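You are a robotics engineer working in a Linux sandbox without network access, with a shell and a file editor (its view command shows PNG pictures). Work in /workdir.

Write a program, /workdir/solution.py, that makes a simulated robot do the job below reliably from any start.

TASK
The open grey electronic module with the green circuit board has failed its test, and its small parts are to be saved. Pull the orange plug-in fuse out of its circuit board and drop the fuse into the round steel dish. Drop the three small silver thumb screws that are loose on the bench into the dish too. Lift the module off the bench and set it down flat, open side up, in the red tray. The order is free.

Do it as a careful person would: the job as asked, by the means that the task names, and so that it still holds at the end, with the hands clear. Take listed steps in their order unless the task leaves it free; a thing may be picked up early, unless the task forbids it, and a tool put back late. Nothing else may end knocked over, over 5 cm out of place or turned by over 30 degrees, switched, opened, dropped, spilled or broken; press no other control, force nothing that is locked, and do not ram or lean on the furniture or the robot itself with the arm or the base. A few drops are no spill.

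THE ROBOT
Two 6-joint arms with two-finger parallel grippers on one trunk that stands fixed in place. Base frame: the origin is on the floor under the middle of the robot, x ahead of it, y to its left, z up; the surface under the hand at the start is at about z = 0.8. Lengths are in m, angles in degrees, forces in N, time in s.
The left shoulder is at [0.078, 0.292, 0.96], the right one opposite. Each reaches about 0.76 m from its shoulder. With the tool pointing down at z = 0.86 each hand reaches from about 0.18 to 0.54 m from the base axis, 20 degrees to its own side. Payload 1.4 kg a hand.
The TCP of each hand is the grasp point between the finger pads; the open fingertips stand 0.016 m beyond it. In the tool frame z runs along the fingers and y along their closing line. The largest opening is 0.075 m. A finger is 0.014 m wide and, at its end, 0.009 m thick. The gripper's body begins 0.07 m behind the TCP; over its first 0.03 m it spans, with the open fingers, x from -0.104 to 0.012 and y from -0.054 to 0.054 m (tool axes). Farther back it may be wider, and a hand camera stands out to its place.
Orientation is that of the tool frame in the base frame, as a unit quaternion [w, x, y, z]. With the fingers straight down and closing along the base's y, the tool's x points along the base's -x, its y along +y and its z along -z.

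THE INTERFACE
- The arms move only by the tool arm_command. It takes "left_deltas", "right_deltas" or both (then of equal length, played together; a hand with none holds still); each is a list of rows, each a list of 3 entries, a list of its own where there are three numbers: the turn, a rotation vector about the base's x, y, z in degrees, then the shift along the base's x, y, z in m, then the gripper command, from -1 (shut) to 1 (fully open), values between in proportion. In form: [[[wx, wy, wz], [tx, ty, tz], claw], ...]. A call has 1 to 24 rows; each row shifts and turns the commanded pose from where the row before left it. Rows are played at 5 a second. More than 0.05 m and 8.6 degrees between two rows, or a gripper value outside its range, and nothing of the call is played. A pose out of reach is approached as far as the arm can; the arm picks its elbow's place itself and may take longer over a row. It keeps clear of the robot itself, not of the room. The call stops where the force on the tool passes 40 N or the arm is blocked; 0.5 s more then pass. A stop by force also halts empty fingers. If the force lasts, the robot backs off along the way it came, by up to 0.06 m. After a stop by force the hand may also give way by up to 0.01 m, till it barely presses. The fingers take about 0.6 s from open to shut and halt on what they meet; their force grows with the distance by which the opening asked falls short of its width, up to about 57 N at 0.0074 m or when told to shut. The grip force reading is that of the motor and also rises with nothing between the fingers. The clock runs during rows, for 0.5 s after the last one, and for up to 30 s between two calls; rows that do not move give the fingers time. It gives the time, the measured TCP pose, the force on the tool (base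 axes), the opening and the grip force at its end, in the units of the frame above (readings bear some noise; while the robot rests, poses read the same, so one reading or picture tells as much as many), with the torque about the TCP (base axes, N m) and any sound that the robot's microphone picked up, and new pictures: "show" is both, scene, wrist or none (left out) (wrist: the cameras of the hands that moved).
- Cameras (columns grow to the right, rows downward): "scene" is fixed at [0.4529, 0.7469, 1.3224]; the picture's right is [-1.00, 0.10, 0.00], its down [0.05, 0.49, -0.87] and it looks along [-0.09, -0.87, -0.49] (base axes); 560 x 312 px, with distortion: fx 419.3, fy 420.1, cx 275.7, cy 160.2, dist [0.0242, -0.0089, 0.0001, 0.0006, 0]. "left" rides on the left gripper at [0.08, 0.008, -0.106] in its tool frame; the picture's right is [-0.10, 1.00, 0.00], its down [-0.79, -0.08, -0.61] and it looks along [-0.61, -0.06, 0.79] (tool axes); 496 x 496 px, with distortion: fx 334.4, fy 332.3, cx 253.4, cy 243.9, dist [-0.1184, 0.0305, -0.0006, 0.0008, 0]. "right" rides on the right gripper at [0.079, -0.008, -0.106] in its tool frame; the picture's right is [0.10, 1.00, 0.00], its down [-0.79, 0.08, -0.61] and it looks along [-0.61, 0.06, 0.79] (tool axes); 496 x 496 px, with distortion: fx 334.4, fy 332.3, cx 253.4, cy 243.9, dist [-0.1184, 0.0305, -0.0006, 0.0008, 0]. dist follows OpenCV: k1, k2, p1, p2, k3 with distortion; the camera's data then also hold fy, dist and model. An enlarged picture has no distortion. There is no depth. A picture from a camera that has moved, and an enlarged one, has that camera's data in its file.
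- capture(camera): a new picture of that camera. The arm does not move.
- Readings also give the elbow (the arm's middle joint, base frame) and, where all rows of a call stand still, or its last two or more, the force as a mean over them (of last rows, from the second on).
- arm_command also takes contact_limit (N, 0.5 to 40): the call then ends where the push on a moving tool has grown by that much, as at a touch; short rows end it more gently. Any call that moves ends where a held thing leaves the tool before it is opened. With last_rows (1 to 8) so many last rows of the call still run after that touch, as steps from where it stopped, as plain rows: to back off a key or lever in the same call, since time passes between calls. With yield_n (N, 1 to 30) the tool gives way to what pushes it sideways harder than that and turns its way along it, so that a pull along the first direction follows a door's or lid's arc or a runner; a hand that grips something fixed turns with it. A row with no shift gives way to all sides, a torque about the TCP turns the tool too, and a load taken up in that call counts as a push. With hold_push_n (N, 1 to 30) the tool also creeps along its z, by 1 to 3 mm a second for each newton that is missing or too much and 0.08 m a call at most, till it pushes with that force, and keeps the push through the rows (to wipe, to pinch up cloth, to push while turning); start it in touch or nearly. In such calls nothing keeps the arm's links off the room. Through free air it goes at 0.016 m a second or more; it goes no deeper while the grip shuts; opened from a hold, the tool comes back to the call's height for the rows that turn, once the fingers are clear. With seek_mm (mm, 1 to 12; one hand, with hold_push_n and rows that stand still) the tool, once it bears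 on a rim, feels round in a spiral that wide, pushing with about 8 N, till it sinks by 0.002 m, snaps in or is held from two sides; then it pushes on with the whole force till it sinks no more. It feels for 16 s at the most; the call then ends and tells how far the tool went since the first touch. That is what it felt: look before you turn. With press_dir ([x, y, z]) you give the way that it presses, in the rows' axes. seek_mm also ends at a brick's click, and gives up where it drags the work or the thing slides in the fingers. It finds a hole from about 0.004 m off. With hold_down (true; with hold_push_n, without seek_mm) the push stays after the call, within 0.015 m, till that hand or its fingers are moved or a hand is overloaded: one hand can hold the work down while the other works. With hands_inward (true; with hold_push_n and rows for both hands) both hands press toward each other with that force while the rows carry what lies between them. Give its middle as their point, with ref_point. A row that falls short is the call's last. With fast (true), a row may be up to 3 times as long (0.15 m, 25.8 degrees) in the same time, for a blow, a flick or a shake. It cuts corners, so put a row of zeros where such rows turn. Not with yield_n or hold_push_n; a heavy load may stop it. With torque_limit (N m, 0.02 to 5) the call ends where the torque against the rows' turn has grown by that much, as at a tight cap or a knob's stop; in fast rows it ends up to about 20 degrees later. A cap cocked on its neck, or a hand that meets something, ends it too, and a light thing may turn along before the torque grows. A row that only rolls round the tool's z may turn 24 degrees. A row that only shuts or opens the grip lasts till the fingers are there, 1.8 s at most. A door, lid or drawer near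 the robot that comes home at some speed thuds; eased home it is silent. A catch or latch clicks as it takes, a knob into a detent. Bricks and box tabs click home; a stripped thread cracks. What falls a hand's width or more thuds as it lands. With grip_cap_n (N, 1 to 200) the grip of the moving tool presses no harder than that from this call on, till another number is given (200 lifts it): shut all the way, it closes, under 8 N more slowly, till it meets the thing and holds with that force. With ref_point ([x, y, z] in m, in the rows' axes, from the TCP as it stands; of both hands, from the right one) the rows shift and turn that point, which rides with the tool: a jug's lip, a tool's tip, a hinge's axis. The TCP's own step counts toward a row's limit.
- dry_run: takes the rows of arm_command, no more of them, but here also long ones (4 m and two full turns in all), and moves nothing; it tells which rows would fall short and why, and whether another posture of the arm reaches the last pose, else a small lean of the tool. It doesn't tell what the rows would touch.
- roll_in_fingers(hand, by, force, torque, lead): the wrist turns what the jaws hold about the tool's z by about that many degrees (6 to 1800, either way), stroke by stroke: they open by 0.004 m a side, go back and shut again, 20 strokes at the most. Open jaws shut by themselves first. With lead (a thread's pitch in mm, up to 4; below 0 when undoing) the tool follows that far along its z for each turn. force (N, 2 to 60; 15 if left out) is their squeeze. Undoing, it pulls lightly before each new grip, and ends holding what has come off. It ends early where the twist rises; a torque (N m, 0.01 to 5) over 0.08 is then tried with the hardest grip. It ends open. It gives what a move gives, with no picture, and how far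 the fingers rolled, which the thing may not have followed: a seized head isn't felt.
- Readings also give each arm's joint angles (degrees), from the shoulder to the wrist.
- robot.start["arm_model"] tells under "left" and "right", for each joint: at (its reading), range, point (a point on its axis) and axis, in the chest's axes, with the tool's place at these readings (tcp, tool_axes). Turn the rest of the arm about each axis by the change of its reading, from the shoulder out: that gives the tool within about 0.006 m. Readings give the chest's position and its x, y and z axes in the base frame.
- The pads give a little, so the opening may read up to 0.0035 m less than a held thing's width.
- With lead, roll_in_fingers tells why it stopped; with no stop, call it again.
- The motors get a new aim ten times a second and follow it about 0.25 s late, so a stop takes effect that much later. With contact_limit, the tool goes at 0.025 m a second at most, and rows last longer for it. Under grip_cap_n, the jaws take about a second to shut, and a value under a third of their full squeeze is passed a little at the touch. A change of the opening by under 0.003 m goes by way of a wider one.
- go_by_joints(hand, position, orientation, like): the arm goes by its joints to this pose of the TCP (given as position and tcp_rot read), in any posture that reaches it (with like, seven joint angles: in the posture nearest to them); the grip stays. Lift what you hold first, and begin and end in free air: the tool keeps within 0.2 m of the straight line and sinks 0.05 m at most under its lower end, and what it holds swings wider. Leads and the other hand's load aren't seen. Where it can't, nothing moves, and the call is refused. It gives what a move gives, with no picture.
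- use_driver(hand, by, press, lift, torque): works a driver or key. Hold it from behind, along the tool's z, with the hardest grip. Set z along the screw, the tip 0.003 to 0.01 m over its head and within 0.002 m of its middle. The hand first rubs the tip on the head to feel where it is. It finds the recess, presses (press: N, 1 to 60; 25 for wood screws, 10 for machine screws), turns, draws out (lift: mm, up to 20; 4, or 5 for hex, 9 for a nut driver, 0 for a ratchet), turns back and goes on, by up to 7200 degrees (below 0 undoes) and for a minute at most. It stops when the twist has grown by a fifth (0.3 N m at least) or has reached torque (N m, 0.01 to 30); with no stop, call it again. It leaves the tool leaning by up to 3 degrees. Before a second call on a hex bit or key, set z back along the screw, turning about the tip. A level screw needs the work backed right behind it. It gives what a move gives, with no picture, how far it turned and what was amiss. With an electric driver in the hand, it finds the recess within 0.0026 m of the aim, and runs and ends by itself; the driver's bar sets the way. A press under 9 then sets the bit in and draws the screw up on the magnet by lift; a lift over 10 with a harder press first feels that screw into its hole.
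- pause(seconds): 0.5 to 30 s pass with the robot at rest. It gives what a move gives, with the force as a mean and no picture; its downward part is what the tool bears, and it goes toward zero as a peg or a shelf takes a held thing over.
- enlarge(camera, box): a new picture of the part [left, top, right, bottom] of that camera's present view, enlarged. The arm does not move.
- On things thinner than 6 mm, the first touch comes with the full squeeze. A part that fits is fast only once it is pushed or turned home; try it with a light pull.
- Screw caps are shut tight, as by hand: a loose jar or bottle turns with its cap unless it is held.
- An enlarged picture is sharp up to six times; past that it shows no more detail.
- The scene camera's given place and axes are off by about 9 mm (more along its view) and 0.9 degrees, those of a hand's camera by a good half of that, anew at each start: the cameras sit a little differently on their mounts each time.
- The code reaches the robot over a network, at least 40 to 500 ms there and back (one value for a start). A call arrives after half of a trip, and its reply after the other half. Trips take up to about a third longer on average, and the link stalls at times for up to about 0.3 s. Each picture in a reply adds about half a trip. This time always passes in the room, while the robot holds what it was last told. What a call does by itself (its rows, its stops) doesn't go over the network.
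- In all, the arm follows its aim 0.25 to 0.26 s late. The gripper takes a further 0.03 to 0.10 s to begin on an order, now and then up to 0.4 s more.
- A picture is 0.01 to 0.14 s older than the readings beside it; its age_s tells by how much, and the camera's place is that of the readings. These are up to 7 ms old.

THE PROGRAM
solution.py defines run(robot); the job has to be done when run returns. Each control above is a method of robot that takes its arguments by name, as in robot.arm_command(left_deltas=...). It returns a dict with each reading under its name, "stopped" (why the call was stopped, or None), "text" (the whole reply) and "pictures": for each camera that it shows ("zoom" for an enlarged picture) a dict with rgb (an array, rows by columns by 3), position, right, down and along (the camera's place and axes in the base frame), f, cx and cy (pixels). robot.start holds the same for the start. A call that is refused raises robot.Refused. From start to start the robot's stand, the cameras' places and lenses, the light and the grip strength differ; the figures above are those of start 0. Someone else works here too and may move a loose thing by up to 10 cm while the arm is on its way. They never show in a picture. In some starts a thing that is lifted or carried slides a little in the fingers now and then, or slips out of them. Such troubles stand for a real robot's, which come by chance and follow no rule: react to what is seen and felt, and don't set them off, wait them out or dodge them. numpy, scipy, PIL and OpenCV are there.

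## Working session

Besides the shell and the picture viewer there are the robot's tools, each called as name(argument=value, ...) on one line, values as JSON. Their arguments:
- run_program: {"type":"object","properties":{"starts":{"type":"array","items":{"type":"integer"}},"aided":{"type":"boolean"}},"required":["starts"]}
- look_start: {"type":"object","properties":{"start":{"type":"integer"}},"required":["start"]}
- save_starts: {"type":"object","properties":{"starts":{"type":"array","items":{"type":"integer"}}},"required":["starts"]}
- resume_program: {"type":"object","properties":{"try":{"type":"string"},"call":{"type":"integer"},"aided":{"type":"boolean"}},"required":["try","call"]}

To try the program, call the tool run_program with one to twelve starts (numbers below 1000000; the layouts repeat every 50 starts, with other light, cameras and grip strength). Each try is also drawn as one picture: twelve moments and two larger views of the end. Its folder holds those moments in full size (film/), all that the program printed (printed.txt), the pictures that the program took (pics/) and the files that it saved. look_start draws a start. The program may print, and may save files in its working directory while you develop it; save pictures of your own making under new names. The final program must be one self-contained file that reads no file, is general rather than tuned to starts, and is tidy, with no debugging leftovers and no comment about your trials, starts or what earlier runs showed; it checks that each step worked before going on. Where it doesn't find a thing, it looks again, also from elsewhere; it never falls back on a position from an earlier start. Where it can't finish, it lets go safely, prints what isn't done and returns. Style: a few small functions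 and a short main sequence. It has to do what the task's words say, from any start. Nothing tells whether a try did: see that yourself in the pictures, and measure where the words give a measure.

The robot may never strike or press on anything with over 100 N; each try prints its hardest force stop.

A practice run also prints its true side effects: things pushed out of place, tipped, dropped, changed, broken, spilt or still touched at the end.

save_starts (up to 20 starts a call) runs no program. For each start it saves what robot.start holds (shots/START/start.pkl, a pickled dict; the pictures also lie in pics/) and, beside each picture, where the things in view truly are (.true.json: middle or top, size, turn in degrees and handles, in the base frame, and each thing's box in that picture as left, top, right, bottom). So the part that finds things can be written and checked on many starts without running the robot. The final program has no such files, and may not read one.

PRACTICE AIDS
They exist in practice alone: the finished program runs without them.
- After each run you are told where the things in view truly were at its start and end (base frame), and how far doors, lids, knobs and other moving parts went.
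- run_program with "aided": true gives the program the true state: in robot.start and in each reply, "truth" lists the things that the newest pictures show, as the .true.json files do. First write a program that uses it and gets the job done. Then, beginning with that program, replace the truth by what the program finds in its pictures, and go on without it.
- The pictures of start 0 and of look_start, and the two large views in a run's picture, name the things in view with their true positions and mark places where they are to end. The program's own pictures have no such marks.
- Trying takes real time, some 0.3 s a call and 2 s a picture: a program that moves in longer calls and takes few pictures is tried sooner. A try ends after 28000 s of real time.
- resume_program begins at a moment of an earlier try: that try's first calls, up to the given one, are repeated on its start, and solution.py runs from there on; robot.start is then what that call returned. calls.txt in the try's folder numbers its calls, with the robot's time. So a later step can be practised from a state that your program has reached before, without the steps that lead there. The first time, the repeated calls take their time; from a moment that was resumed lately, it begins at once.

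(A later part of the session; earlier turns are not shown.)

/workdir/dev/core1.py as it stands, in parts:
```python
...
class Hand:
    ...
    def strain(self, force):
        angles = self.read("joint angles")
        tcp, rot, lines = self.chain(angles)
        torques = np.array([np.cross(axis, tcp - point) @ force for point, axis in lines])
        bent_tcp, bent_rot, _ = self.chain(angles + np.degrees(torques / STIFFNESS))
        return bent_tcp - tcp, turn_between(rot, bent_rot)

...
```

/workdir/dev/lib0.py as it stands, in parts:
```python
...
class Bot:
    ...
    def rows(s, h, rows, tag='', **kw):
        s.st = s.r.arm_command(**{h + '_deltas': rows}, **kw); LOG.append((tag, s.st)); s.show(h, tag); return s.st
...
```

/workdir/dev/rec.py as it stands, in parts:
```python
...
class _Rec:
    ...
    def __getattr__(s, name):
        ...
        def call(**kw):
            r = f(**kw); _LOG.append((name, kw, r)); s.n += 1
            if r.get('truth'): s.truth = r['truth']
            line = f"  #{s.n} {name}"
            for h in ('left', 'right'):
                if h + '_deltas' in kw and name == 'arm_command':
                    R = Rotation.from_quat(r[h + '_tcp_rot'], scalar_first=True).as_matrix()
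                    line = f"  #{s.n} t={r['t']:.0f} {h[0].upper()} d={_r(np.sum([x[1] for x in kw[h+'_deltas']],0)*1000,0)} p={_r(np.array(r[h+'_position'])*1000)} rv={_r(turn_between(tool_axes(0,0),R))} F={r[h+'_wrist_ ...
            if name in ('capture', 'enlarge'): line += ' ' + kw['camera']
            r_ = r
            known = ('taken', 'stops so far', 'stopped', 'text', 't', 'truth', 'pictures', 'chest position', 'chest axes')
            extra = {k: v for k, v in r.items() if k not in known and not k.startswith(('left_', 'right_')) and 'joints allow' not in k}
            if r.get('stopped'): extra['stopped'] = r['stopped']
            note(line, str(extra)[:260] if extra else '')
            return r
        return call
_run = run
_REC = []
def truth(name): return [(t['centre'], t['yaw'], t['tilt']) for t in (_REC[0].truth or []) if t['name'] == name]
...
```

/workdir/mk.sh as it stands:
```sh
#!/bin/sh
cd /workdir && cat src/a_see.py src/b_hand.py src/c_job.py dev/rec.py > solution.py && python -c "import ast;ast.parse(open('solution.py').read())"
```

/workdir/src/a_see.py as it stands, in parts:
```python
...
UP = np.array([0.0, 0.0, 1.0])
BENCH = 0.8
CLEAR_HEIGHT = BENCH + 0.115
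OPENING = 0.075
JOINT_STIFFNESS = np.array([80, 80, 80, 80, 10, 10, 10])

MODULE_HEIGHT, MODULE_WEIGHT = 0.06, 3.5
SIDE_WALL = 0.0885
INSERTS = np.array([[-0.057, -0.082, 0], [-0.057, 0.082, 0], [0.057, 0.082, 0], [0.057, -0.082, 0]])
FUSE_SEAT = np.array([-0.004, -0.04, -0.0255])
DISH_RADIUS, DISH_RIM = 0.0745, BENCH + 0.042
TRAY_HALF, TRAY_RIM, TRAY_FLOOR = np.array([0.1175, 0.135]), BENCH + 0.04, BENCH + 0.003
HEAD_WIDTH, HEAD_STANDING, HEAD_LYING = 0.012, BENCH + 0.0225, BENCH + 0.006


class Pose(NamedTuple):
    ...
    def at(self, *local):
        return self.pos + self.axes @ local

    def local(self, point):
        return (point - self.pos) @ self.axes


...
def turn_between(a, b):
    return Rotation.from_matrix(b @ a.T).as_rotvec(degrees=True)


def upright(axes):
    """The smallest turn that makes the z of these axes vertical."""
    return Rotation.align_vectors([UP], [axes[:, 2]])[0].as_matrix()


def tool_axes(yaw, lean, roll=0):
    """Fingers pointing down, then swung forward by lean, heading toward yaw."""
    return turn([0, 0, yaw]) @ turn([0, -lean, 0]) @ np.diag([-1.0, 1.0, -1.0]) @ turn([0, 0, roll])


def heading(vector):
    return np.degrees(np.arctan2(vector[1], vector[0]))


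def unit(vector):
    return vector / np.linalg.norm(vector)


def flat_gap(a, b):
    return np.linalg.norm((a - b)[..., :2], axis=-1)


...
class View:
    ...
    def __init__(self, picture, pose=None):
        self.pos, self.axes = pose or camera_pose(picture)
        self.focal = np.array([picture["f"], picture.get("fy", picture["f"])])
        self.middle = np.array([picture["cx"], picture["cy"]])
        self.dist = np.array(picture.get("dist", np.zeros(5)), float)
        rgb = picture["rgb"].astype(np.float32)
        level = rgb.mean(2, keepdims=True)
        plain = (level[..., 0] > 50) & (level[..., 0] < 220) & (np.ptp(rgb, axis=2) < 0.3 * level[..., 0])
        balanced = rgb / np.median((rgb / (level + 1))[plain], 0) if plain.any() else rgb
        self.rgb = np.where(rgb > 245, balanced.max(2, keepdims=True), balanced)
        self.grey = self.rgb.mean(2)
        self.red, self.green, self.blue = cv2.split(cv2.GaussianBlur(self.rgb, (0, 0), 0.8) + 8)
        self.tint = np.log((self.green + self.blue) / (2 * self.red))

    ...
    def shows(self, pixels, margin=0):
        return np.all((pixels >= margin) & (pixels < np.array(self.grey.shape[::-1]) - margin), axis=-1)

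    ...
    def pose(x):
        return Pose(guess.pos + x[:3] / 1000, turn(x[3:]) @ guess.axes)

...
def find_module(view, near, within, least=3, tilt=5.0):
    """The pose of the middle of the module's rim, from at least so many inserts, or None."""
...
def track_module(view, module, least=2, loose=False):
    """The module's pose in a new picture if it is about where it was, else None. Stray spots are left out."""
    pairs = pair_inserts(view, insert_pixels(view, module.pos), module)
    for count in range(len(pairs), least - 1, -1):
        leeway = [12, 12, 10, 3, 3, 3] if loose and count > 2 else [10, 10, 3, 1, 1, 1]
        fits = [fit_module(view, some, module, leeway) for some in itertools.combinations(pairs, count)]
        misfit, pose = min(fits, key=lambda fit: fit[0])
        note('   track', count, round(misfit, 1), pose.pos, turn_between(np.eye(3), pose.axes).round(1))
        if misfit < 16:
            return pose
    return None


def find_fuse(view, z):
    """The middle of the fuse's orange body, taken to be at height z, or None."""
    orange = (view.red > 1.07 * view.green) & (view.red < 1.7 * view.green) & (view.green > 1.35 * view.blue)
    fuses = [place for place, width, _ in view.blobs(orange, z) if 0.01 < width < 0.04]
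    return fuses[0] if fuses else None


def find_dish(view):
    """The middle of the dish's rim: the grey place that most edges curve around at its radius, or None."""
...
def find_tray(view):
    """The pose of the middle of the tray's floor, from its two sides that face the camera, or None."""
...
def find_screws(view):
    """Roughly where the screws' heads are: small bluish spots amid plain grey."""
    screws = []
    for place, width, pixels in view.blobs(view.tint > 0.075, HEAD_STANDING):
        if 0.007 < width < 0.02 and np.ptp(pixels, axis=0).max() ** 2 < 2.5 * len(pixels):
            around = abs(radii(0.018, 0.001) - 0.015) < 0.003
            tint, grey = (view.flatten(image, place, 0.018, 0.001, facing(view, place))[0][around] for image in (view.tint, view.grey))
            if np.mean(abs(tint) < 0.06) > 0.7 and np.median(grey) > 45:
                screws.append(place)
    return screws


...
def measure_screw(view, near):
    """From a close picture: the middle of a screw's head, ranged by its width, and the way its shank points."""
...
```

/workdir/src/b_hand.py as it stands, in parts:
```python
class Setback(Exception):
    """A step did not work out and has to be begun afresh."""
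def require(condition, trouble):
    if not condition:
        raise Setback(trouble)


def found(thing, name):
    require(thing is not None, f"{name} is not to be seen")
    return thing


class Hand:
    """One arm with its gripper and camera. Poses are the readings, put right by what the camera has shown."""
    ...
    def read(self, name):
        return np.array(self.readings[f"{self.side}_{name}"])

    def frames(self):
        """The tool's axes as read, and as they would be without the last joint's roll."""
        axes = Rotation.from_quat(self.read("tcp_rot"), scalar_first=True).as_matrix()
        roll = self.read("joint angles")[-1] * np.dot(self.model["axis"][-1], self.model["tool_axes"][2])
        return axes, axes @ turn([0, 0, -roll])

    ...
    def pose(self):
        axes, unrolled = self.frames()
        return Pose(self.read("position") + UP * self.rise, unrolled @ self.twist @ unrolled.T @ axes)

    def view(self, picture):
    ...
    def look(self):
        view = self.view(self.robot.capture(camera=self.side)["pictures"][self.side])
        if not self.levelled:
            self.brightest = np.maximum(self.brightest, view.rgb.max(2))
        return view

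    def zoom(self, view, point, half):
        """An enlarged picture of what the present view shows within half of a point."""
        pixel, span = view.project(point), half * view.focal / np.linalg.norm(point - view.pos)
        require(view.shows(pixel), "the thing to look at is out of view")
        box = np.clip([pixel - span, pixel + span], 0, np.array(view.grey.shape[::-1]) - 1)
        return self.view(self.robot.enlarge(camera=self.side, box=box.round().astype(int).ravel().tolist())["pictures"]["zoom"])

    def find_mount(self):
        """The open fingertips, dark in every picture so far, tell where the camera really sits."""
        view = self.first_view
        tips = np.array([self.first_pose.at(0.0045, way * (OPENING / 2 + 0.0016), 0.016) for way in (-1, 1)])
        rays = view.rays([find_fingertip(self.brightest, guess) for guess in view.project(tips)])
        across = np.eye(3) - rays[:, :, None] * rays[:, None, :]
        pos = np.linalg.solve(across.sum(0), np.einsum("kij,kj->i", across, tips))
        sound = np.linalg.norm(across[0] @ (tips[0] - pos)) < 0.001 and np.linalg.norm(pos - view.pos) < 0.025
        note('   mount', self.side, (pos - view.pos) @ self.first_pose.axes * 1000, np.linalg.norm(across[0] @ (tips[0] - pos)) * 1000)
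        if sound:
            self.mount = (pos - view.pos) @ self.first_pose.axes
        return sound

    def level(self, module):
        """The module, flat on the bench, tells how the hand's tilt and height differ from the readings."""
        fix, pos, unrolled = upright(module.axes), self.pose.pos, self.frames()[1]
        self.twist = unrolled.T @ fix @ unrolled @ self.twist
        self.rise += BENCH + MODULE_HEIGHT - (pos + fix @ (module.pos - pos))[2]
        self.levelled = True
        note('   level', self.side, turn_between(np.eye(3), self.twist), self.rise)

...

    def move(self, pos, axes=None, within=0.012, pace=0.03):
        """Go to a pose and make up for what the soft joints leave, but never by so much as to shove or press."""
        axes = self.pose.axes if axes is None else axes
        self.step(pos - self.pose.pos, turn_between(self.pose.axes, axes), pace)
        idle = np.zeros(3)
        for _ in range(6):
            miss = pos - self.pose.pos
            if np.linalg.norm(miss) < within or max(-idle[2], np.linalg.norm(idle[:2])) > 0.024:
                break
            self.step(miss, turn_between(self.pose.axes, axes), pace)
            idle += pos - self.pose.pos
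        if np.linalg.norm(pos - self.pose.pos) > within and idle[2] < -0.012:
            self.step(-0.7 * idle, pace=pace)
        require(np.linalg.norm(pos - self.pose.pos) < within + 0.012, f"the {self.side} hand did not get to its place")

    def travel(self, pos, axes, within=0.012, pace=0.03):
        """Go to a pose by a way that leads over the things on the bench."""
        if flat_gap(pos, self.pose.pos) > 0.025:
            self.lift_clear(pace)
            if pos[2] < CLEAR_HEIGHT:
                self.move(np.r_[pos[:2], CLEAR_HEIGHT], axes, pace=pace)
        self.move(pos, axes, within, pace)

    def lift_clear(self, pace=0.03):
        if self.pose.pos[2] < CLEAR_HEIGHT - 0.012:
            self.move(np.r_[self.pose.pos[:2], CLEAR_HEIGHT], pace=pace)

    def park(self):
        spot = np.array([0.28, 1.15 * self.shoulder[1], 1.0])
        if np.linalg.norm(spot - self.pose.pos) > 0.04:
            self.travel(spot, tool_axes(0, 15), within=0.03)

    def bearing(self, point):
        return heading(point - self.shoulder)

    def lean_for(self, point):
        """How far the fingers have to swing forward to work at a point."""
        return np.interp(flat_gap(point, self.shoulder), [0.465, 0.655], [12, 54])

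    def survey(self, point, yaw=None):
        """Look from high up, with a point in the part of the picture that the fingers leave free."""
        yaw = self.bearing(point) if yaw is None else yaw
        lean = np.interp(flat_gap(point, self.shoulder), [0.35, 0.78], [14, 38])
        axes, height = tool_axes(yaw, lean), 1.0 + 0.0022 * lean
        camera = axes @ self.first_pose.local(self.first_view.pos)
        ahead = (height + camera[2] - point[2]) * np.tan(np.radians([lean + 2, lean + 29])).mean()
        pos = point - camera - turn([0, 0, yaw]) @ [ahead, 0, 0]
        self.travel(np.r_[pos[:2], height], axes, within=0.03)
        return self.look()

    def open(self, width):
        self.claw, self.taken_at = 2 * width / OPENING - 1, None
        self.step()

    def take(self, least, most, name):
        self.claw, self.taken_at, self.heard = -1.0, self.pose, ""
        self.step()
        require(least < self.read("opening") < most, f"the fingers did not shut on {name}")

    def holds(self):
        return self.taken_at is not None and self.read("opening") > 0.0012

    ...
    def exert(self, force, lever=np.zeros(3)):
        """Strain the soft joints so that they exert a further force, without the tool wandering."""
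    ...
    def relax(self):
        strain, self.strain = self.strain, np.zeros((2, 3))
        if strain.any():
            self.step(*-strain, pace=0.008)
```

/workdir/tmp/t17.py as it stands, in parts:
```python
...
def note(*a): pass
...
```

View /workdir/tmp/a.png

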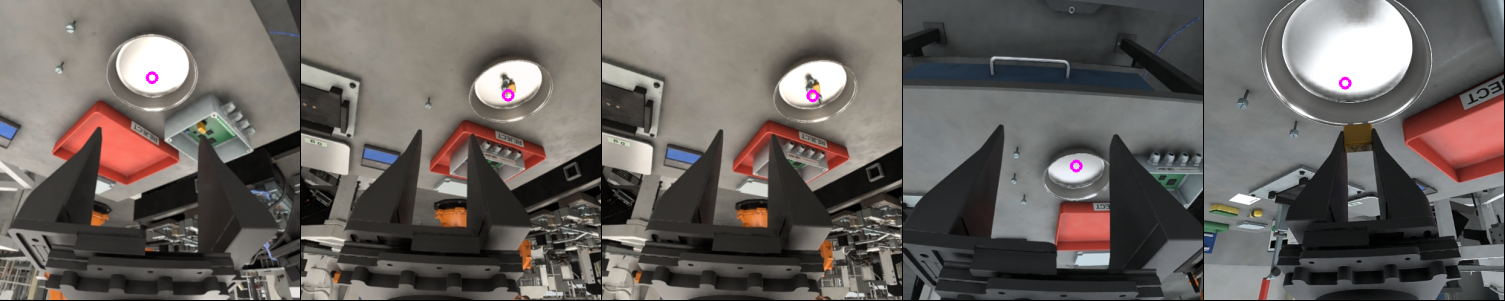

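```bash
cd /workdir && cp -r src src_016 && python - <<'E'
def sub(path,pairs):
    s=open(path).read()
    for a,b in pairs:
        assert s.count(a)==1,(path,a,s.count(a))
        s=s.replace(a,b)
    open(path,'w').write(s)
sub('src/a_see.py',[
('''        balanced = rgb / np.median((rgb / (level + 1))[plain], 0) if plain.any() else rgb
        self.rgb = np.where(rgb > 245, balanced.max(2, keepdims=True), balanced)
''','''        self.rgb = rgb / np.median((rgb / (level + 1))[plain], 0) if plain.any() else rgb
'''),
('''OPENING = 0.075
''','''OPENING, WRIST_LENGTH = 0.075, 0.22
'''),
('''HEAD_WIDTH, HEAD_STANDING, HEAD_LYING = 0.012, BENCH + 0.0225, BENCH + 0.006
''','''HEAD_WIDTH, HEAD_STANDING, LYING = 0.012, BENCH + 0.0225, BENCH + 0.006

CIRCLE = Rotation.from_euler("z", np.arange(0, 360, 2)[:, None], degrees=True).apply([1, 0, 0])
SQUARE = CIRCLE / abs(CIRCLE).max(1, keepdims=True)
'''),
('''        leeway = [12, 12, 10, 3, 3, 3] if loose and count > 2 else [10, 10, 3, 1, 1, 1]
''','''        leeway = [12, 12, 10, 3, 3, 3] if loose and count > 2 else [10, 10, 4, 1, 1, 1.5]
'''),
('''        if 0.007 < width < 0.02 and np.ptp(pixels, axis=0).max() ** 2 < 2.5 * len(pixels):
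''','''        if 0.007 < width < 0.02 and np.ptp(pixels, axis=0).max() ** 2 < 2.5 * len(pixels) and view.shows(pixels, 15).all():
'''),
])
sub('src/b_hand.py',[
('''        return Pose(self.read("position") + UP * self.rise, unrolled @ self.twist @ unrolled.T @ axes)
''','''        swing = (unrolled - tool_axes(0, 0)) @ (self.twist - np.eye(3)) @ [0, 0, WRIST_LENGTH]
        return Pose(self.read("position") + swing + UP * self.rise, unrolled @ self.twist @ unrolled.T @ axes)
'''),
('''        sound = np.linalg.norm(across[0] @ (tips[0] - pos)) < 0.001 and np.linalg.norm(pos - view.pos) < 0.025
''',''),
('''        if sound:
            self.mount = (pos - view.pos) @ self.first_pose.axes
        return sound
''','''        if np.linalg.norm(across[0] @ (tips[0] - pos)) < 0.002 and np.linalg.norm(pos - view.pos) < 0.025:
            self.mount = (pos - view.pos) @ self.first_pose.axes
'''),
('''        fix, pos, unrolled = upright(module.axes), self.pose.pos, self.frames()[1]
        self.twist = unrolled.T @ fix @ unrolled @ self.twist
        self.rise += BENCH + MODULE_HEIGHT - (pos + fix @ (module.pos - pos))[2]
''','''        seen, unrolled = self.pose.local(module.pos), self.frames()[1]
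        self.twist = unrolled.T @ upright(module.axes) @ unrolled @ self.twist
        self.rise += BENCH + MODULE_HEIGHT - self.pose.at(*seen)[2]
'''),
('''        self.travel(np.r_[pos[:2], height], axes, within=0.03)
        return self.look()
''','''        self.travel(np.r_[pos[:2], height], axes, within=0.03, slack=0.1)
        return self.look()
'''),
('''    def move(self, pos, axes=None, within=0.012, pace=0.03):''','''    def move(self, pos, axes=None, within=0.012, pace=0.03, slack=0.012):'''),
('''< within + 0.012, f"the''','''< within + slack, f"the'''),
('''    def travel(self, pos, axes, within=0.012, pace=0.03):''','''    def travel(self, pos, axes, within=0.012, pace=0.03, slack=0.012):'''),
('''        self.move(pos, axes, within, pace)
''','''        self.move(pos, axes, within, pace, slack)
'''),
])
E
cat > src/c_job.py <<'E'


SEARCH_SPOTS = {
    "module": [(0.44, 0.17), (0.44, 0.03), (0.36, 0.26), (0.58, 0.15), (0.7, 0.07), (0.36, -0.05)],
    "dish": [(0.43, -0.04), (0.4, 0.08), (0.42, -0.16), (0.56, -0.04), (0.32, -0.04)],
    "tray": [(0.68, 0.07), (0.62, 0.2), (0.66, -0.06), (0.55, 0.07)],
}
AROUND_DISH = [("right", 0.03, -0.13), ("right", -0.04, -0.18), ("right", 0.12, -0.15), ("right", 0.08, 0.0),
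               ("left", 0.0, 0.13), ("left", 0.08, 0.0), ("left", 0.04, 0.22)]


class Job:
    """The two hands, where things were last seen, and how far the work has got."""

    def __init__(self, robot):
        readings = dict(robot.start)
        self.left, self.right = self.hands = Hand(robot, "left", readings), Hand(robot, "right", readings)
        self.places, self.rims, self.tried = {}, {}, []
        self.fuse_out, self.screws_dropped = False, 0

    def use(self, side):
        """One hand, with the other out of its way."""
        hand, other = self.hands if side == "left" else self.hands[::-1]
        other.park()
        return hand

    def search(self, hand, name, finder, height, yaw=None):
        """Look where a thing was last seen and then all over the work area, until it is seen from a good place."""
        known = [self.places[name]] if name in self.places else []
        for aim in known + [np.r_[spot, height] for spot in SEARCH_SPOTS[name]]:
            for _ in range(3):
                view = hand.survey(aim, yaw)
                place = finder(view)
                note('   search', hand.side, name, aim, place)
                if place is None:
                    break
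                self.places[name] = np.r_[place[:2], height]
                if flat_gap(place, aim) < 0.04:
                    return view, self.places[name]
                aim = self.places[name]
        raise Setback(f"the {name} is not to be seen")

    def survey_dish(self, hand):
        view, dish = self.search(hand, "dish", find_dish, DISH_RIM)
        self.rims["dish"] = dish + CIRCLE * DISH_RADIUS
        return view, dish

    def survey_tray(self, hand):
        tray = find_tray(self.search(hand, "tray", lambda view: getattr(find_tray(view), "pos", None), TRAY_RIM + 0.025)[0])
        self.rims["tray"] = tray.at(0, 0, TRAY_RIM - TRAY_FLOOR) + SQUARE * np.r_[TRAY_HALF, 0] @ tray.axes.T
        return tray

    def survey_module(self, hand, least=3):
        view, near = self.search(hand, "module", find_board, BENCH + MODULE_HEIGHT, 0 if hand is self.left else None)
        module = found(find_module(hand.zoom(view, near, 0.15), near, 0.08, least), "the module's rim")
        note('   module', hand.side, module.pos, turn_between(np.eye(3), module.axes), truth('electronic module'))
        return self.note_module(module)

    def note_module(self, module):
        self.places["module"] = np.r_[module.pos[:2], BENCH + MODULE_HEIGHT]
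        self.rims["module"] = module.pos + SQUARE * np.r_[MODULE_HALF, 0] @ module.axes.T
        return module


def get_bearings(job):
    """Set each hand's readings right by its own fingertips and by the module."""
    for side in ("right", "left"):
        hand = job.use(side)
        if not hand.levelled:
            job.survey_dish(hand)
            job.survey_module(hand)
            hand.find_mount()
            hand.level(job.survey_module(hand, least=4))


def close_in(hand, module, goal, height, least=2, loose=False):
    """Go to a height over a pose that is given in the module's axes, and find the module anew from there."""
    hand.travel(module.at(*goal.pos) + UP * height, module.axes @ goal.axes, within=0.004 + height / 10)
    return found(track_module(hand.look(), module, least, loose), "the module")


def module_stays(hand, module, within):
    seen = track_module(hand.look(), module, least=1)
    return seen is not None and np.linalg.norm(seen.pos - module.pos) < within


def hold_module_down(hand, module):
    """Lay the shut fingers across the rim beside the fuse and press lightly."""
    axes = tool_axes(60, 54, 90)
    goal = Pose(np.array([-0.032, 0.012 - SIDE_WALL, 0]) - 0.016 * axes[:, 2], axes)
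    hand.open(OPENING)
    module = close_in(hand, module, Pose(goal.pos, tool_axes(60, 45, 90)), 0.075, loose=True)
    hand.open(0)
    module = close_in(hand, module, goal, 0.04)
    hand.move(module.at(*goal.pos) + UP * 0.005, within=0.005, pace=0.008)
    hand.exert(-UP * 6)
    off = module.local(hand.pose.pos) - goal.pos
    note('   hold', off * 1000, truth('electronic module'))
    require(abs(off).max() < 0.01 and off[2] > -0.006, "the holding hand missed the module's rim")


def pull_fuse(job, hand):
    """Take the fuse by its ends and pull ever harder until it comes out."""
    module = job.survey_module(hand)
    axes = tool_axes(0, hand.lean_for(module.pos))
    goal = Pose(FUSE_SEAT + UP * 0.0085 - axes @ [-0.004, 0, 0.004], axes)
    hand.open(0.033)
    for height, least in ((0.06, 2), (0.028, 1)):
        module = close_in(hand, module, goal, height, least)
    fuse = find_fuse(hand.look(), module.at(*FUSE_SEAT)[2])
    job.fuse_out = fuse is None or flat_gap(fuse, module.at(*FUSE_SEAT)) > 0.008
    require(not job.fuse_out, "the fuse is not in its holder")
    note('   fuse', (module.local(fuse) - FUSE_SEAT) * 1000)
    hand.move(module.at(*goal.pos), within=0.0025, pace=0.01)
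    hand.take(0.017, 0.025, "the fuse")
    start, axes = hand.pose
    for _ in range(10):
        if "pop" not in hand.heard and hand.pose.pos[2] < start[2] + 0.012:
            hand.exert(UP * 2)
    job.fuse_out = "pop" in hand.heard or (hand.pose.pos[2] > start[2] + 0.012 and module_stays(hand, module, 0.004))
    require(job.fuse_out, "the fuse does not come out")
    hand.strain[:] = 0
    hand.move(start + UP * 0.06, axes, pace=0.012)


def choose_axes(job, hand, part, width, shank=None):
    """The fingers' axes for a small part: clear of the walls around it and, as far as may be, closing across its shank."""
    rims = np.vstack(list(job.rims.values())) - part
    walls = np.vstack([rims, rims * [1, 1, 0]])
    freedom = np.interp(flat_gap(part, hand.shoulder), [0.42, 0.56], [90, 30])

    def axes(swing):
        return tool_axes(hand.bearing(part) + swing, hand.lean_for(part))

    def cost(swing):
        x, y, z = abs(walls @ axes(swing)).T
        room = np.maximum(x - 0.008, y - width / 2 - 0.009 - 0.4 * z).min()
        askew = 0 if shank is None else abs((hand.bearing(part) + swing - heading(shank) + 90) % 180 - 90)
        return abs(swing) / 2 + max(askew - 15, 0) + 10000 * max(0.005 - room, 0)

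    return axes(min(np.linspace(-freedom, freedom, 25), key=cost))


def grasp(hand, part, axes, lying, least, name):
    """Shut the fingers on a small part; their tips go down to the ground for one that lies."""
    hand.move(part - axes @ (TIP_GRIP if lying else PAD_GRIP), axes, within=0.002, pace=0.01)
    note('   off', hand.pose.local(part) * 1000)
    hand.take(least, 0.032, name)


def pick_fuse(job, hand, fuse):
    axes = choose_axes(job, hand, fuse, 0.04)
    hand.open(0.04)
    hand.travel(fuse - axes @ TIP_GRIP + UP * 0.09, axes, within=0.005)
    seen = find_fuse(hand.look(), fuse[2])
    note('   loose fuse', fuse, seen, truth('plug-in fuse'))
    require(seen is None or flat_gap(seen, fuse) < 0.015, "the fuse is no longer in its place")
    grasp(hand, fuse if seen is None else seen, axes, True, 0.007, "the fuse")


def look_at_screw(hand, near, within):
    view = hand.look()
    screws = [screw for screw in find_screws(view) if flat_gap(screw, near) < within]
    require(screws, "the screw is no longer in its place")
    near = min(screws, key=lambda screw: flat_gap(screw, near))
    head, shank = found(measure_screw(hand.zoom(view, near, 0.035), near), "the screw")
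    require(LYING - 0.012 < head[2] < HEAD_STANDING + 0.012, "what was taken for a screw is none")
    return head, shank


def pick_screw(job, hand, screw):
    axes = choose_axes(job, hand, screw, 0.032)
    hand.open(0.032)
    hand.travel(screw - axes @ PAD_GRIP + UP * 0.09, axes)
    screw, shank = look_at_screw(hand, screw, 0.04)
    lying = screw[2] < (HEAD_STANDING + LYING) / 2
    axes = choose_axes(job, hand, screw, 0.032, shank if lying else None)
    hand.move(screw - axes @ PAD_GRIP + UP * (0.05 if lying else 0.035), axes, within=0.003)
    grasp(hand, look_at_screw(hand, screw, 0.025)[0], axes, lying, 0.002, "the screw")


def drop_in_dish(job, hand):
    """Carry what the hand holds to the dish, make sure that it is still there, and let go just over its floor."""
    for _ in range(4):
        aim = job.places["dish"]
        axes = tool_axes(hand.bearing(aim), max(hand.lean_for(aim), 18))
        hand.travel(aim + UP * 0.08 - unit((aim - hand.shoulder) * [1, 1, 0]) * 0.03, axes, pace=0.02)
        dish = find_dish(hand.look())
        note('   dish', aim, dish, find_dish.score[:2])
        if dish is not None and flat_gap(dish, aim) < 0.03:
            hand.travel(dish + UP * 0.018, axes, within=0.009, pace=0.02)
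            require(hand.holds(), "the part slipped out on the way")
            job.places["dish"] = dish
            hand.open(0.036)
            hand.lift_clear()
            return
        job.survey_dish(hand)
    raise Setback("the dish does not stay in its place")


def fuse_in_dish(view, dish):
    fuse = find_fuse(view, BENCH + 0.02)
    return fuse is not None and flat_gap(fuse, dish) < DISH_RADIUS


def save_fuse(job):
    """Get the fuse from the module to the dish; one that has fallen beside the module is left to save_loose_parts."""
    left, right = job.hands
    if job.fuse_out:
        module = job.survey_module(left)
        fuse = find_fuse(left.look(), FUSE_ON_BOARD)
        if fuse is None or np.any(abs(module.local(fuse)[:2]) > MODULE_HALF):
            return
        pick_fuse(job, left, fuse)
        left.lift_clear(pace=0.012)
        job.fuse_out = module_stays(left, module, 0.012)
        require(job.fuse_out, "the module comes up with the fuse")
    else:
        hold_module_down(right, job.survey_module(right))
        pull_fuse(job, left)
        note('   after', truth('electronic module'), truth('plug-in fuse'))
        right.relax()
        right.step(UP * 0.02, pace=0.01)
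        right.move(right.pose.at(0, 0, -0.05), pace=0.015)
        right.park()
    drop_in_dish(job, left)
    require(fuse_in_dish(*job.survey_dish(left)), "the fuse missed the dish")


def grip_module(hand, module, lean):
    """Take the module by its left wall, a little on the near side of the middle, and lift it; gives its pose."""
    goal = Pose(np.array([-0.018, SIDE_WALL, -0.014]), tool_axes(0, lean))
    hand.open(0.032)
    module = close_in(hand, module, goal, 0.075, loose=True)
    hand.move(module.at(*goal.pos), within=0.004, pace=0.01)
    hand.take(0.0015, 0.008, "the module's wall")
    hand.exert(UP * MODULE_WEIGHT, module.pos - hand.pose.pos)
    return steer_module(hand, module, Pose(np.r_[module.pos[:2], BENCH + MODULE_HEIGHT + 0.07], upright(module.axes) @ module.axes), 0.01)


def steer_module(hand, module, goal, within=0.025):
    """Move the hand so that the module in it goes from the pose it was seen in toward a goal; gives the pose reached."""
    before = hand.pose
    fix = goal.axes @ module.axes.T
    hand.move(goal.pos + fix @ (before.pos - module.pos), fix @ before.axes, within, pace=0.012, slack=0.02)
    note('   steered', truth('electronic module'))
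    return Pose(hand.pose.at(*before.local(module.pos)), hand.pose.axes @ before.axes.T @ module.axes)


def watch_tray(hand, module):
    """The tray and the module over it as the free hand sees them; the latter is None where it is hidden."""
    view = hand.look()
    tray = found(find_tray(view), "the tray")
    close = hand.zoom(view, module.pos, 0.15)
    module = track_module(close, module, loose=True) or find_module(close, module.pos, 0.05, tilt=15)
    if module: note('   watch tray', tray.pos, turn_between(np.eye(3), tray.axes)[2].round(1), find_tray.size, 'module', tray.local(module.pos), turn_between(tray.axes, module.axes).round(1), truth('electronic module'))
    return tray, module


def lies_in(tray, module):
    off = abs(tray.local(module.pos) - UP * MODULE_HEIGHT)
    return np.all(off < [0.06, 0.055, 0.012]) and module.axes[2, 2] > np.cos(np.radians(5))


def lower_into_tray(hand, watcher, tray, module):
    """Bring the module over the tray and, once it is seen well inside the rim, down to the floor."""
    heights = [0.07, 0.02]
    for _ in range(6):
        spot = np.clip(tray.local(module.pos)[:2], [0, -0.005], [0.02, 0.005])
        module = steer_module(hand, module, Pose(tray.at(*spot, MODULE_HEIGHT + heights[0]), tray.axes))
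        tray, seen = watch_tray(watcher, module)
        module = seen or module
        if np.all(abs(tray.local(module.pos)[:2] - [0.009, 0]) < 0.024) and np.linalg.norm(turn_between(tray.axes, module.axes)) < 7:
            heights.pop(0)
            if not heights:
                hand.step(UP * (TRAY_FLOOR + MODULE_HEIGHT - module.pos[2] - 0.003), pace=0.005)
                return hand.relax()
    raise Setback("the module does not get over the tray")


def stow_module(job):
    left, right = job.hands
    module = job.survey_module(job.use("left"))
    tray = job.survey_tray(job.use("right"))
    if not lies_in(tray, module):
        module = grip_module(left, module, left.lean_for(tray.at(-0.018, SIDE_WALL, 0)))
        lower_into_tray(left, right, tray, module)
        note('   down', truth('electronic module'))
        left.open(0.025)
        left.move(left.pose.pos + [-0.01, 0, 0.06], pace=0.015)
        left.park()
        tray, module = watch_tray(right, Pose(tray.at(0, 0, MODULE_HEIGHT), tray.axes))
        require(lies_in(tray, job.note_module(found(module, "the module"))), "the module does not lie flat in the tray")


def find_loose_part(job, lookouts):
    """A hand and a small part that it sees on the bench within its reach, as (hand, picker, place), or None."""
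    dish = job.places["dish"]
    for side, x, y in lookouts:
        hand = job.use(side)
        view = hand.survey(dish + [x, y, -0.02])
        parts = [(pick_screw, screw) for screw in find_screws(view)] + [(pick_fuse, find_fuse(view, LYING))]
        parts = [(picker, place) for picker, place in parts if place is not None and DISH_RADIUS < flat_gap(place, dish) < 0.3
                 and flat_gap(place, hand.shoulder) < 0.62 and flat_gap(place, job.places["module"]) > 0.13]
        note('   loose', side, x, y, [p[1] for p in parts])
        if parts:
            return hand, *min(parts, key=lambda part: flat_gap(part[1], hand.shoulder) + sum(flat_gap(part[1], old) < 0.02 for old in job.tried))
    return None


def save_loose_parts(job):
    """Drop the screws in the dish, and the fuse too if it has fallen on the bench."""
    for _ in range(6):
        view, dish = job.survey_dish(job.use("right"))
        job.right.zoom(view, dish - UP * 0.02, 0.075) #dev
        missing = ["the fuse"] * (not fuse_in_dish(view, dish)) + ["a screw"] * (job.screws_dropped < 3)
        part = find_loose_part(job, AROUND_DISH if missing else AROUND_DISH[:1])
        if part is None:
            return require(not missing, f"{' and '.join(missing)} not seen on the bench")
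        hand, picker, place = part
        job.tried.append(place)
        picker(job, hand, place)
        drop_in_dish(job, hand)
        job.screws_dropped += picker is pick_screw
    raise Setback("parts still lie on the bench")


def let_go(hand):
    """Put back what the hand still holds, and clear the bench."""
    for release in (
        lambda: hand.holds() and hand.travel(*hand.taken_at, pace=0.012),
        hand.relax,
        lambda: hand.taken_at is not None and hand.open(0.032),
        hand.park,
    ):
        try:
            release()
        except Setback as trouble:
            print("letting go:", trouble)


def attempt(step, job, tries):
    for _ in range(tries):
        try:
            step(job)
            return True
        except (Setback, job.left.robot.Refused) as trouble:
            print(f"{step.__name__}: {trouble}"[:110]); note('SETBACK', trouble)
        finally:
            for hand in job.hands:
                let_go(hand)
    return False


def run(robot):
    job = Job(robot)
    for step in (get_bearings, save_fuse, stow_module, save_loose_parts):
        note('==', step.__name__)
        if not attempt(step, job, 5):
            print("not done:", step.__name__)
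            if step is get_bearings:
                return
E
python - <<'E'
s=open('/workdir/src/a_see.py').read()
s=s.replace('''SIDE_WALL = 0.0885
''','''MODULE_HALF, SIDE_WALL = np.array([0.065, 0.09]), 0.0885
''').replace('''FUSE_SEAT = np.array([-0.004, -0.04, -0.0255])
''','''FUSE_SEAT, FUSE_ON_BOARD = np.array([-0.004, -0.04, -0.0255]), BENCH + 0.018
''').replace('''JOINT_STIFFNESS =''','''PAD_GRIP, TIP_GRIP = np.array([-0.003, 0, 0.004]), np.array([0.002, 0, 0.009])
JOINT_STIFFNESS =''')
open('/workdir/src/a_see.py','w').write(s)
E
./mk.sh
```

```text
(no output)
```

```bash
cd /workdir && python - <<'E'
s=open('dev/rec.py').read()
s=s.replace('''            r = f(**kw); _LOG''','''            r = _fault(s, f, kw) if name == 'arm_command' else f(**kw)
            if name == 'arm_command': s.last = r
            _LOG''')
s=s.replace('''_run = run
''','''import json as _json, os as _os
_FAULTS = dict(FAULTS_HERE)
def _fault(s, f, kw):
    (key, rows), = kw.items(); h = key.split('_')[0]
    if 'rng' not in s.__dict__:
        s.rng = np.random.default_rng(int(s.start['pictures']['left']['rgb'].sum()) + _FAULTS.get('seed', 0)); s.last = s.start
        s.due = {k: [s.rng.uniform(*v[:2]) for _ in range(v[2])] for k, v in _FAULTS.items() if k != 'seed'}; s.gone = 0
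    op = s.last[h + '_opening']
    if rows[0][2] > -1 or op < 0.002 or s.last[h + '_gripper_force'] < 20:
        if rows[0][2] > -1: s.gone = 0
        return f(**kw)
    kind = 'fuse' if op > 0.015 else 'screw' if op > 0.007 else 'module' if h == 'left' else 'screw'
    if not s.due.get(kind): return f(**kw)
    for k, row in enumerate(rows):
        s.gone += np.linalg.norm(row[1])
        if s.gone > s.due[kind][0]:
            s.due[kind].pop(0); still = [[0] * 3, [0] * 3]
            f(**{key: rows[:k + 1] + [still + [-1]]})
            f(**{key: [still + [2 * (op + 0.014) / OPENING - 1]] * 5}); r = f(**{key: [still + [-1]] * 3})
            note('FAULT', kind, round(s.gone, 3)); r['stopped'] = 'lost the ' + kind + ' (injected)'; s.gone = 0
            return r
    return f(**kw)
_run = run
''')
open('dev/rec.py','w').write(s)
E
cat > mk.sh <<'E'
#!/bin/sh
cd /workdir && cat src/a_see.py src/b_hand.py src/c_job.py dev/rec.py | sed "s/FAULTS_HERE/$1/" > solution.py && python -c "import ast;ast.parse(open('solution.py').read())"
E
./mk.sh "fuse=(0.04,0.22,1), module=(0.08,0.36,1), screw=(0.04,0.17,2)"
```

```text
(no output)
```

run_program(starts=[20,27,28,29], aided=true)

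```text
start 20: the program ran to its end; ended at 380 s after 280 calls; force stops 0; side effects: none; picture: runs/017_start20/film.png
truly, at the start (base frame, m): electronic module middle [0.438, 0.22, 0.83], turned -90.0 degrees; plug-in fuse middle [0.446, 0.18, 0.828], turned -90.0 degrees; steel parts dish middle [0.43, 0.01, 0.821], turned -90.0 degrees; lid thumb screw middle [0.38, -0.12, 0.813], turned -90.0 degrees; lid thumb screw middle [0.46, -0.13, 0.813], turned -90.0 degrees; lid thumb screw middle [0.54, -0.11, 0.813], turned -90.0 degrees; reject tray middle [0.68, 0.12, 0.82], turned -90.0 degrees; left bench drawer middle [0.42, -0.1, 0.675], slid to 0.0 (shut 0.0, open 0.36)
truly, at the end (base frame, m): electronic module middle [0.66, 0.147, 0.834], turned -84.0 degrees; plug-in fuse middle [0.431, 0.116, 0.805], turned 98.0 degrees; steel parts dish middle [0.428, 0.011, 0.821], turned -86.0 degrees; lid thumb screw middle [0.404, -0.011, 0.82], turned 140.0 degrees; lid thumb screw middle [0.442, 0.029, 0.82], turned 142.0 degrees; lid thumb screw middle [0.454, 0.028, 0.827], turned -59.0 degrees; reject tray middle [0.68, 0.12, 0.82], turned -90.0 degrees; left bench drawer middle [0.42, -0.1, 0.675], slid to 0.0 (shut 0.0, open 0.36); red nest clamp middle [0.66, -0.529, 1.022], turned to 95.0 degrees (shut -2.0, open 95.0)
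truly, parts that move: left bench drawer slides from 0 (shut) to 360 (open) mm: 0 at the start, 0 to 0 on the way, 0 at the end; red nest clamp turns from -2 (shut) to 95 (open) degrees: 95 at the start, 95 to 95 on the way, 95 at the end; contact pins slides from 0 (shut) to 2 (open) mm: -0 at the start, -0 to -0 on the way, -0 at the end; bench scale tare button slides from 0 (shut) to 2 (open) mm: -0 at the start, -0 to -0 on the way, -0 at the end
save_fuse: the left arm lost the fuse (injected)
stow_module: the left arm lost the module (injected)
save_loose_parts: the right arm lost the screw (injected)
save_loose_parts: the right arm lost the screw (injected)
save_loose_parts: the fuse is no longer in its place
save_loose_parts: the fuse is no longer in its place
save_loose_parts: the fuse is no longer in its place
not done: save_loose_parts

start 27: the program ran to its end; ended at 534 s after 313 calls; force stops 0; side effects: none; picture: runs/017_start27/film.png
truly, at the start (base frame, m): electronic module middle [0.488, 0.17, 0.83], turned -90.0 degrees; plug-in fuse middle [0.496, 0.13, 0.828], turned -90.0 degrees; steel parts dish middle [0.48, -0.04, 0.821], turned -90.0 degrees; lid thumb screw middle [0.43, -0.17, 0.813], turned -90.0 degrees; lid thumb screw middle [0.51, -0.18, 0.813], turned -90.0 degrees; lid thumb screw middle [0.59, -0.16, 0.813], turned -90.0 degrees; reject tray middle [0.73, 0.07, 0.82], turned -90.0 degrees; left bench drawer middle [0.47, -0.15, 0.675], slid to 0.0 (shut 0.0, open 0.36)
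truly, at the end (base frame, m): electronic module middle [0.717, 0.075, 0.834], turned -90.0 degrees; plug-in fuse middle [0.549, 0.032, 0.805], turned 83.0 degrees; steel parts dish middle [0.48, -0.04, 0.821], turned -90.0 degrees; lid thumb screw middle [0.493, -0.004, 0.82], turned -78.0 degrees; lid thumb screw middle [0.474, -0.049, 0.827], turned -118.0 degrees; lid thumb screw middle [0.517, -0.01, 0.82], turned -51.0 degrees; reject tray middle [0.732, 0.07, 0.82], turned -90.0 degrees; left bench drawer middle [0.47, -0.15, 0.675], slid to 0.0 (shut 0.0, open 0.36)
truly, parts that move: left bench drawer slides from 0 (shut) to 360 (open) mm: 0 at the start, 0 to 0 on the way, 0 at the end; contact pins slides from 0 (shut) to 2 (open) mm: -0 at the start, -0 to -0 on the way, -0 at the end; bench scale tare button slides from 0 (shut) to 2 (open) mm: -0 at the start, -0 to -0 on the way, -0 at the end
save_fuse: the left arm lost the fuse (injected)
stow_module: the module is not to be seen
stow_module: the module is not to be seen
stow_module: the left arm lost the module (injected)
save_loose_parts: the right arm lost the screw (injected)
save_loose_parts: the right arm lost the screw (injected)
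save_loose_parts: the fingers did not shut on the fuse
save_loose_parts: the fingers did not shut on the fuse
save_loose_parts: the fuse is no longer in its place
not done: save_loose_parts

start 28: the program ran to its end; ended at 372 s after 261 calls; force stops 0; side effects: none; picture: runs/017_start28/film.png
truly, at the start (base frame, m): electronic module middle [0.388, 0.17, 0.83], turned -90.0 degrees; plug-in fuse middle [0.396, 0.13, 0.828], turned -90.0 degrees; steel parts dish middle [0.38, -0.04, 0.821], turned -90.0 degrees; lid thumb screw middle [0.33, -0.17, 0.813], turned -90.0 degrees; lid thumb screw middle [0.41, -0.18, 0.813], turned -90.0 degrees; lid thumb screw middle [0.49, -0.16, 0.813], turned -90.0 degrees; reject tray middle [0.63, 0.07, 0.82], turned -90.0 degrees; left bench drawer middle [0.37, -0.15, 0.675], slid to 0.0 (shut 0.0, open 0.36)
truly, at the end (base frame, m): electronic module middle [0.62, 0.075, 0.834], turned -89.0 degrees; plug-in fuse middle [0.358, -0.065, 0.819], turned 41.0 degrees; steel parts dish middle [0.38, -0.04, 0.821], turned -90.0 degrees; lid thumb screw middle [0.381, -0.035, 0.827], turned 148.0 degrees; lid thumb screw middle [0.372, -0.025, 0.82], turned 133.0 degrees; lid thumb screw middle [0.422, -0.054, 0.82], turned 178.0 degrees; reject tray middle [0.63, 0.07, 0.82], turned -90.0 degrees; red nest clamp middle [0.61, -0.579, 1.022], turned to 95.0 degrees (shut -2.0, open 95.0)
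truly, parts that move: left bench drawer slides from 0 (shut) to 360 (open) mm: 0 at the start, 0 to 0 on the way, 0 at the end; red nest clamp turns from -2 (shut) to 95 (open) degrees: 95 at the start, 95 to 95 on the way, 95 at the end; contact pins slides from 0 (shut) to 2 (open) mm: -0 at the start, -0 to -0 on the way, -0 at the end; bench scale tare button slides from 0 (shut) to 2 (open) mm: -0 at the start, -0 to -0 on the way, -0 at the end
save_fuse: the left arm lost the fuse (injected)
stow_module: the left arm lost the module (injected)
save_loose_parts: the right arm lost the screw (injected)
save_loose_parts: the right arm lost the screw (injected)

start 29: the program ran to its end; ended at 375 s after 262 calls; force stops 0; side effects: none; picture: runs/017_start29/film.png
truly, at the start (base frame, m): electronic module middle [0.438, 0.17, 0.83], turned -90.0 degrees; plug-in fuse middle [0.446, 0.13, 0.828], turned -90.0 degrees; steel parts dish middle [0.43, -0.04, 0.821], turned -90.0 degrees; lid thumb screw middle [0.38, -0.17, 0.813], turned -90.0 degrees; lid thumb screw middle [0.46, -0.18, 0.813], turned -90.0 degrees; lid thumb screw middle [0.54, -0.16, 0.813], turned -90.0 degrees; reject tray middle [0.68, 0.07, 0.82], turned -90.0 degrees; left bench drawer middle [0.42, -0.15, 0.675], slid to 0.0 (shut 0.0, open 0.36)
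truly, at the end (base frame, m): electronic module middle [0.676, 0.072, 0.834], turned -90.0 degrees; plug-in fuse middle [0.414, 0.0, 0.819], turned 3.0 degrees; steel parts dish middle [0.43, -0.04, 0.821], turned -90.0 degrees; lid thumb screw middle [0.437, -0.029, 0.827], turned 70.0 degrees; lid thumb screw middle [0.429, -0.045, 0.827], turned -77.0 degrees; lid thumb screw middle [0.451, -0.027, 0.827], turned -31.0 degrees; reject tray middle [0.68, 0.07, 0.82], turned -90.0 degrees; left bench drawer middle [0.42, -0.15, 0.675], slid to 0.0 (shut 0.0, open 0.36)
truly, parts that move: left bench drawer slides from 0 (shut) to 360 (open) mm: 0 at the start, 0 to 0 on the way, 0 at the end; contact pins slides from 0 (shut) to 2 (open) mm: -0 at the start, -0 to -0 on the way, -0 at the end; bench scale tare button slides from 0 (shut) to 2 (open) mm: -0 at the start, -0 to -0 on the way, -0 at the end
save_fuse: the left arm lost the fuse (injected)
stow_module: the left arm lost the module (injected)
stow_module: the module is not to be seen
save_loose_parts: the right arm lost the screw (injected)
save_loose_parts: the right arm lost the screw (injected)
```

```bash
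cd /workdir && cat > tmp/s.sh <<'E'
#!/bin/sh
# short notes: no moves
sed -E 's/np\.float64//g; s/array//g; s/ +/ /g; s/(\.[0-9]{3})[0-9]+/\1/g; s/0\././g' /workdir/runs/$1/notes.txt | grep -v -E '^ #|search|steered|mount|level' | cut -c1-${2:-150}
E
for r in 20 27; do echo "=== $r"; sh tmp/s.sh 017_start$r | sed -n '/FAULT fuse/,$p' | grep -v -E '^ (dish|screw)'; done
```

```text
=== 20
FAULT fuse .147
SETBACK the left arm lost the fuse (injected)
 module left [.458 .217 .860] [-.211 -.262 -1.363] [([.438, .219, .83], -9.0, 0)]
== stow_module
 module left [.458 .217 .860] [-.042 -.080 -1.247] [([.438, .219, .83], -9.0, 0)]
 track 2 1.9 [.456 .218 .864] [ .8 -.3 -2.2]
FAULT module .343
SETBACK the left arm lost the module (injected)
 module left [.684 .144 .869] [-.444 -.438 5.592] [([.66, .147, .834], -84.0, 0)]
== save_loose_parts
 loose right .03 -.13 [([ .381 , -.121, .822]), ([ .461, -.128, .822]), ([ .54 , -.105, .822])]
 off [-2.926 -.231 4.004]
FAULT screw .071
SETBACK the right arm lost the screw (injected)
 loose right .03 -.13 [([ .374, -.119, .822]), ([ .462, -.128, .822]), ([ .540, -.104, .822])]
 off [-3.043 .109 3.658]
FAULT screw .161
SETBACK the right arm lost the screw (injected)
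 loose right .03 -.13 [([ .374, -.119, .822]), ([ .411, -.124, .822]), ([ .539, -.105, .822])]
 off [ 3.297 -.963 13.023]
 loose right .03 -.13 [([ .374, -.119, .822]), ([ .540, -.105, .822])]
 off [-3.276 .571 3.491]
 loose right .03 -.13 [([ .374, -.119, .822])]
 off [ 4.080 -.891 13.783]
 loose right .03 -.13 []
 loose right -.04 -.18 []
 loose right .12 -.15 []
 loose right .08 .0 [([.427 , .124, .806 ])]
 loose fuse [.427 .124 .806 ] [.437 .137 .806 ] [([.431, .116, .805], 98.0, 90)]
SETBACK the fuse is no longer in its place
 loose right .03 -.13 []
 loose right -.04 -.18 []
 loose right .12 -.15 []
 loose right .08 .0 [([.427, .124, .806 ])]
 loose fuse [.427 .124 .806 ] [.437 .136 .806 ] [([.431, .116, .805], 98.0, 90)]
SETBACK the fuse is no longer in its place
 loose right .03 -.13 []
 loose right -.04 -.18 []
 loose right .12 -.15 []
 loose right .08 .0 [([.426, .124, .806 ])]
 loose fuse [.426 .124 .806 ] [.437 .136 .806 ] [([.431, .116, .805], 98.0, 90)]
SETBACK the fuse is no longer in its place
=== 27
FAULT fuse .175
SETBACK the left arm lost the fuse (injected)
 module left [.507 .172 .860] [-.268 .114 3.011] [([.488, .17, .83], -9.0, 0)]
== stow_module
 module left [.507 .172 .859] [-.415 -.062 2.908] [([.488, .17, .83], -9.0, 0)]
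SETBACK the module is not to be seen
 module left [.507 .172 .859] [-.422 -.070 2.909] [([.488, .17, .83], -9.0, 0)]
SETBACK the module is not to be seen
 module left [.507 .171 .859] [-.327 .057 2.919] [([.488, .17, .83], -9.0, 0)]
 track 2 2.4 [.513 .164 .864] [ .1 -.3 2.7]
FAULT module .168
SETBACK the left arm lost the module (injected)
 module left [.555 .150 .865] [-3.579 -.089 2.727 ] [([.535, .146, .835], -9.0, 3)]
 track 2 2.3 [.561 .142 .869] [-3.2 -.3 2.4]
 track 3 2.0 [.739 .085 .928] [ .6 -1.7 -1.8]
 watch tray [.739 .074 .803 ] .5 [.235 .270] module [-. .011 .125] [ .6 -1.7 -2.3] [([.721, .081, .898], -92.0, 2)]
 track 3 .0 [.735 .079 .886] [.4 .6 . ]
 watch tray [.739 .074 .803 ] .5 [.235 .27 ] module [-.004 .005 .083] [ .4 .6 -.5] [([.716, .076, .857], -9.0, 1)]
 down [([.716, .075, .834], -9.0, 0)]
 track 4 .3 [.736 .079 .863] [-.2 -.1 .5]
 watch tray [.739 .073 .803 ] .5 [.237 .270] module [-.003 .005 .060] [-.2 -.1 . ] [([.717, .075, .834], -9.0, 0)]
== save_loose_parts
 loose right .03 -.13 [([ .432, -.172, .822]), ([ .512, -.182, .822]), ([ .591, -.162, .822])]
 off [-3.972 -.535 2.395]
FAULT screw .167
SETBACK the right arm lost the screw (injected)
 loose right .03 -.13 [([ .512, -.182, .822]), ([ .591, -.162, .822])]
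 off [-1.577 .986 4.629]
FAULT screw .072
SETBACK the right arm lost the screw (injected)
 loose right .03 -.13 [([ .505, -.193, .822]), ([ .591, -.161, .822])]
 off [-3.594 .585 4.038]
 loose right .03 -.13 [([ .505, -.193, .822])]
 off [ 4.255 1.534 14.289]
 loose right .03 -.13 []
 loose right -.04 -.18 []
 loose right .12 -.15 []
 loose right .08 .0 [([.549, .057, .806 ])]
 loose fuse [.549 .057 .806 ] [.556 .067 .806 ] [([.548, .051, .805], 93.0, 90)]
 off [ 8.073 .443 12.583]
SETBACK the fingers did not shut on the fuse
 loose right .03 -.13 []
 loose right -.04 -.18 []
 loose right .12 -.15 []
 loose right .08 .0 [([.549, .056, .806 ])]
 loose fuse [.549 .056 .806 ] [.557 .066 .806 ] [([.548, .049, .805], 91.0, 90)]
 off [ 9.023 1.619 12.189]
SETBACK the fingers did not shut on the fuse
 loose right .03 -.13 []
 loose right -.04 -.18 []
 loose right .12 -.15 []
 loose right .08 .0 []
 loose left .0 .13 [([.555, .036, .806 ])]
 loose fuse [.555 .036 .806 ] [.546 .024 .806 ] [([.549, .032, .805], 83.0, 90)]
SETBACK the fuse is no longer in its place
```

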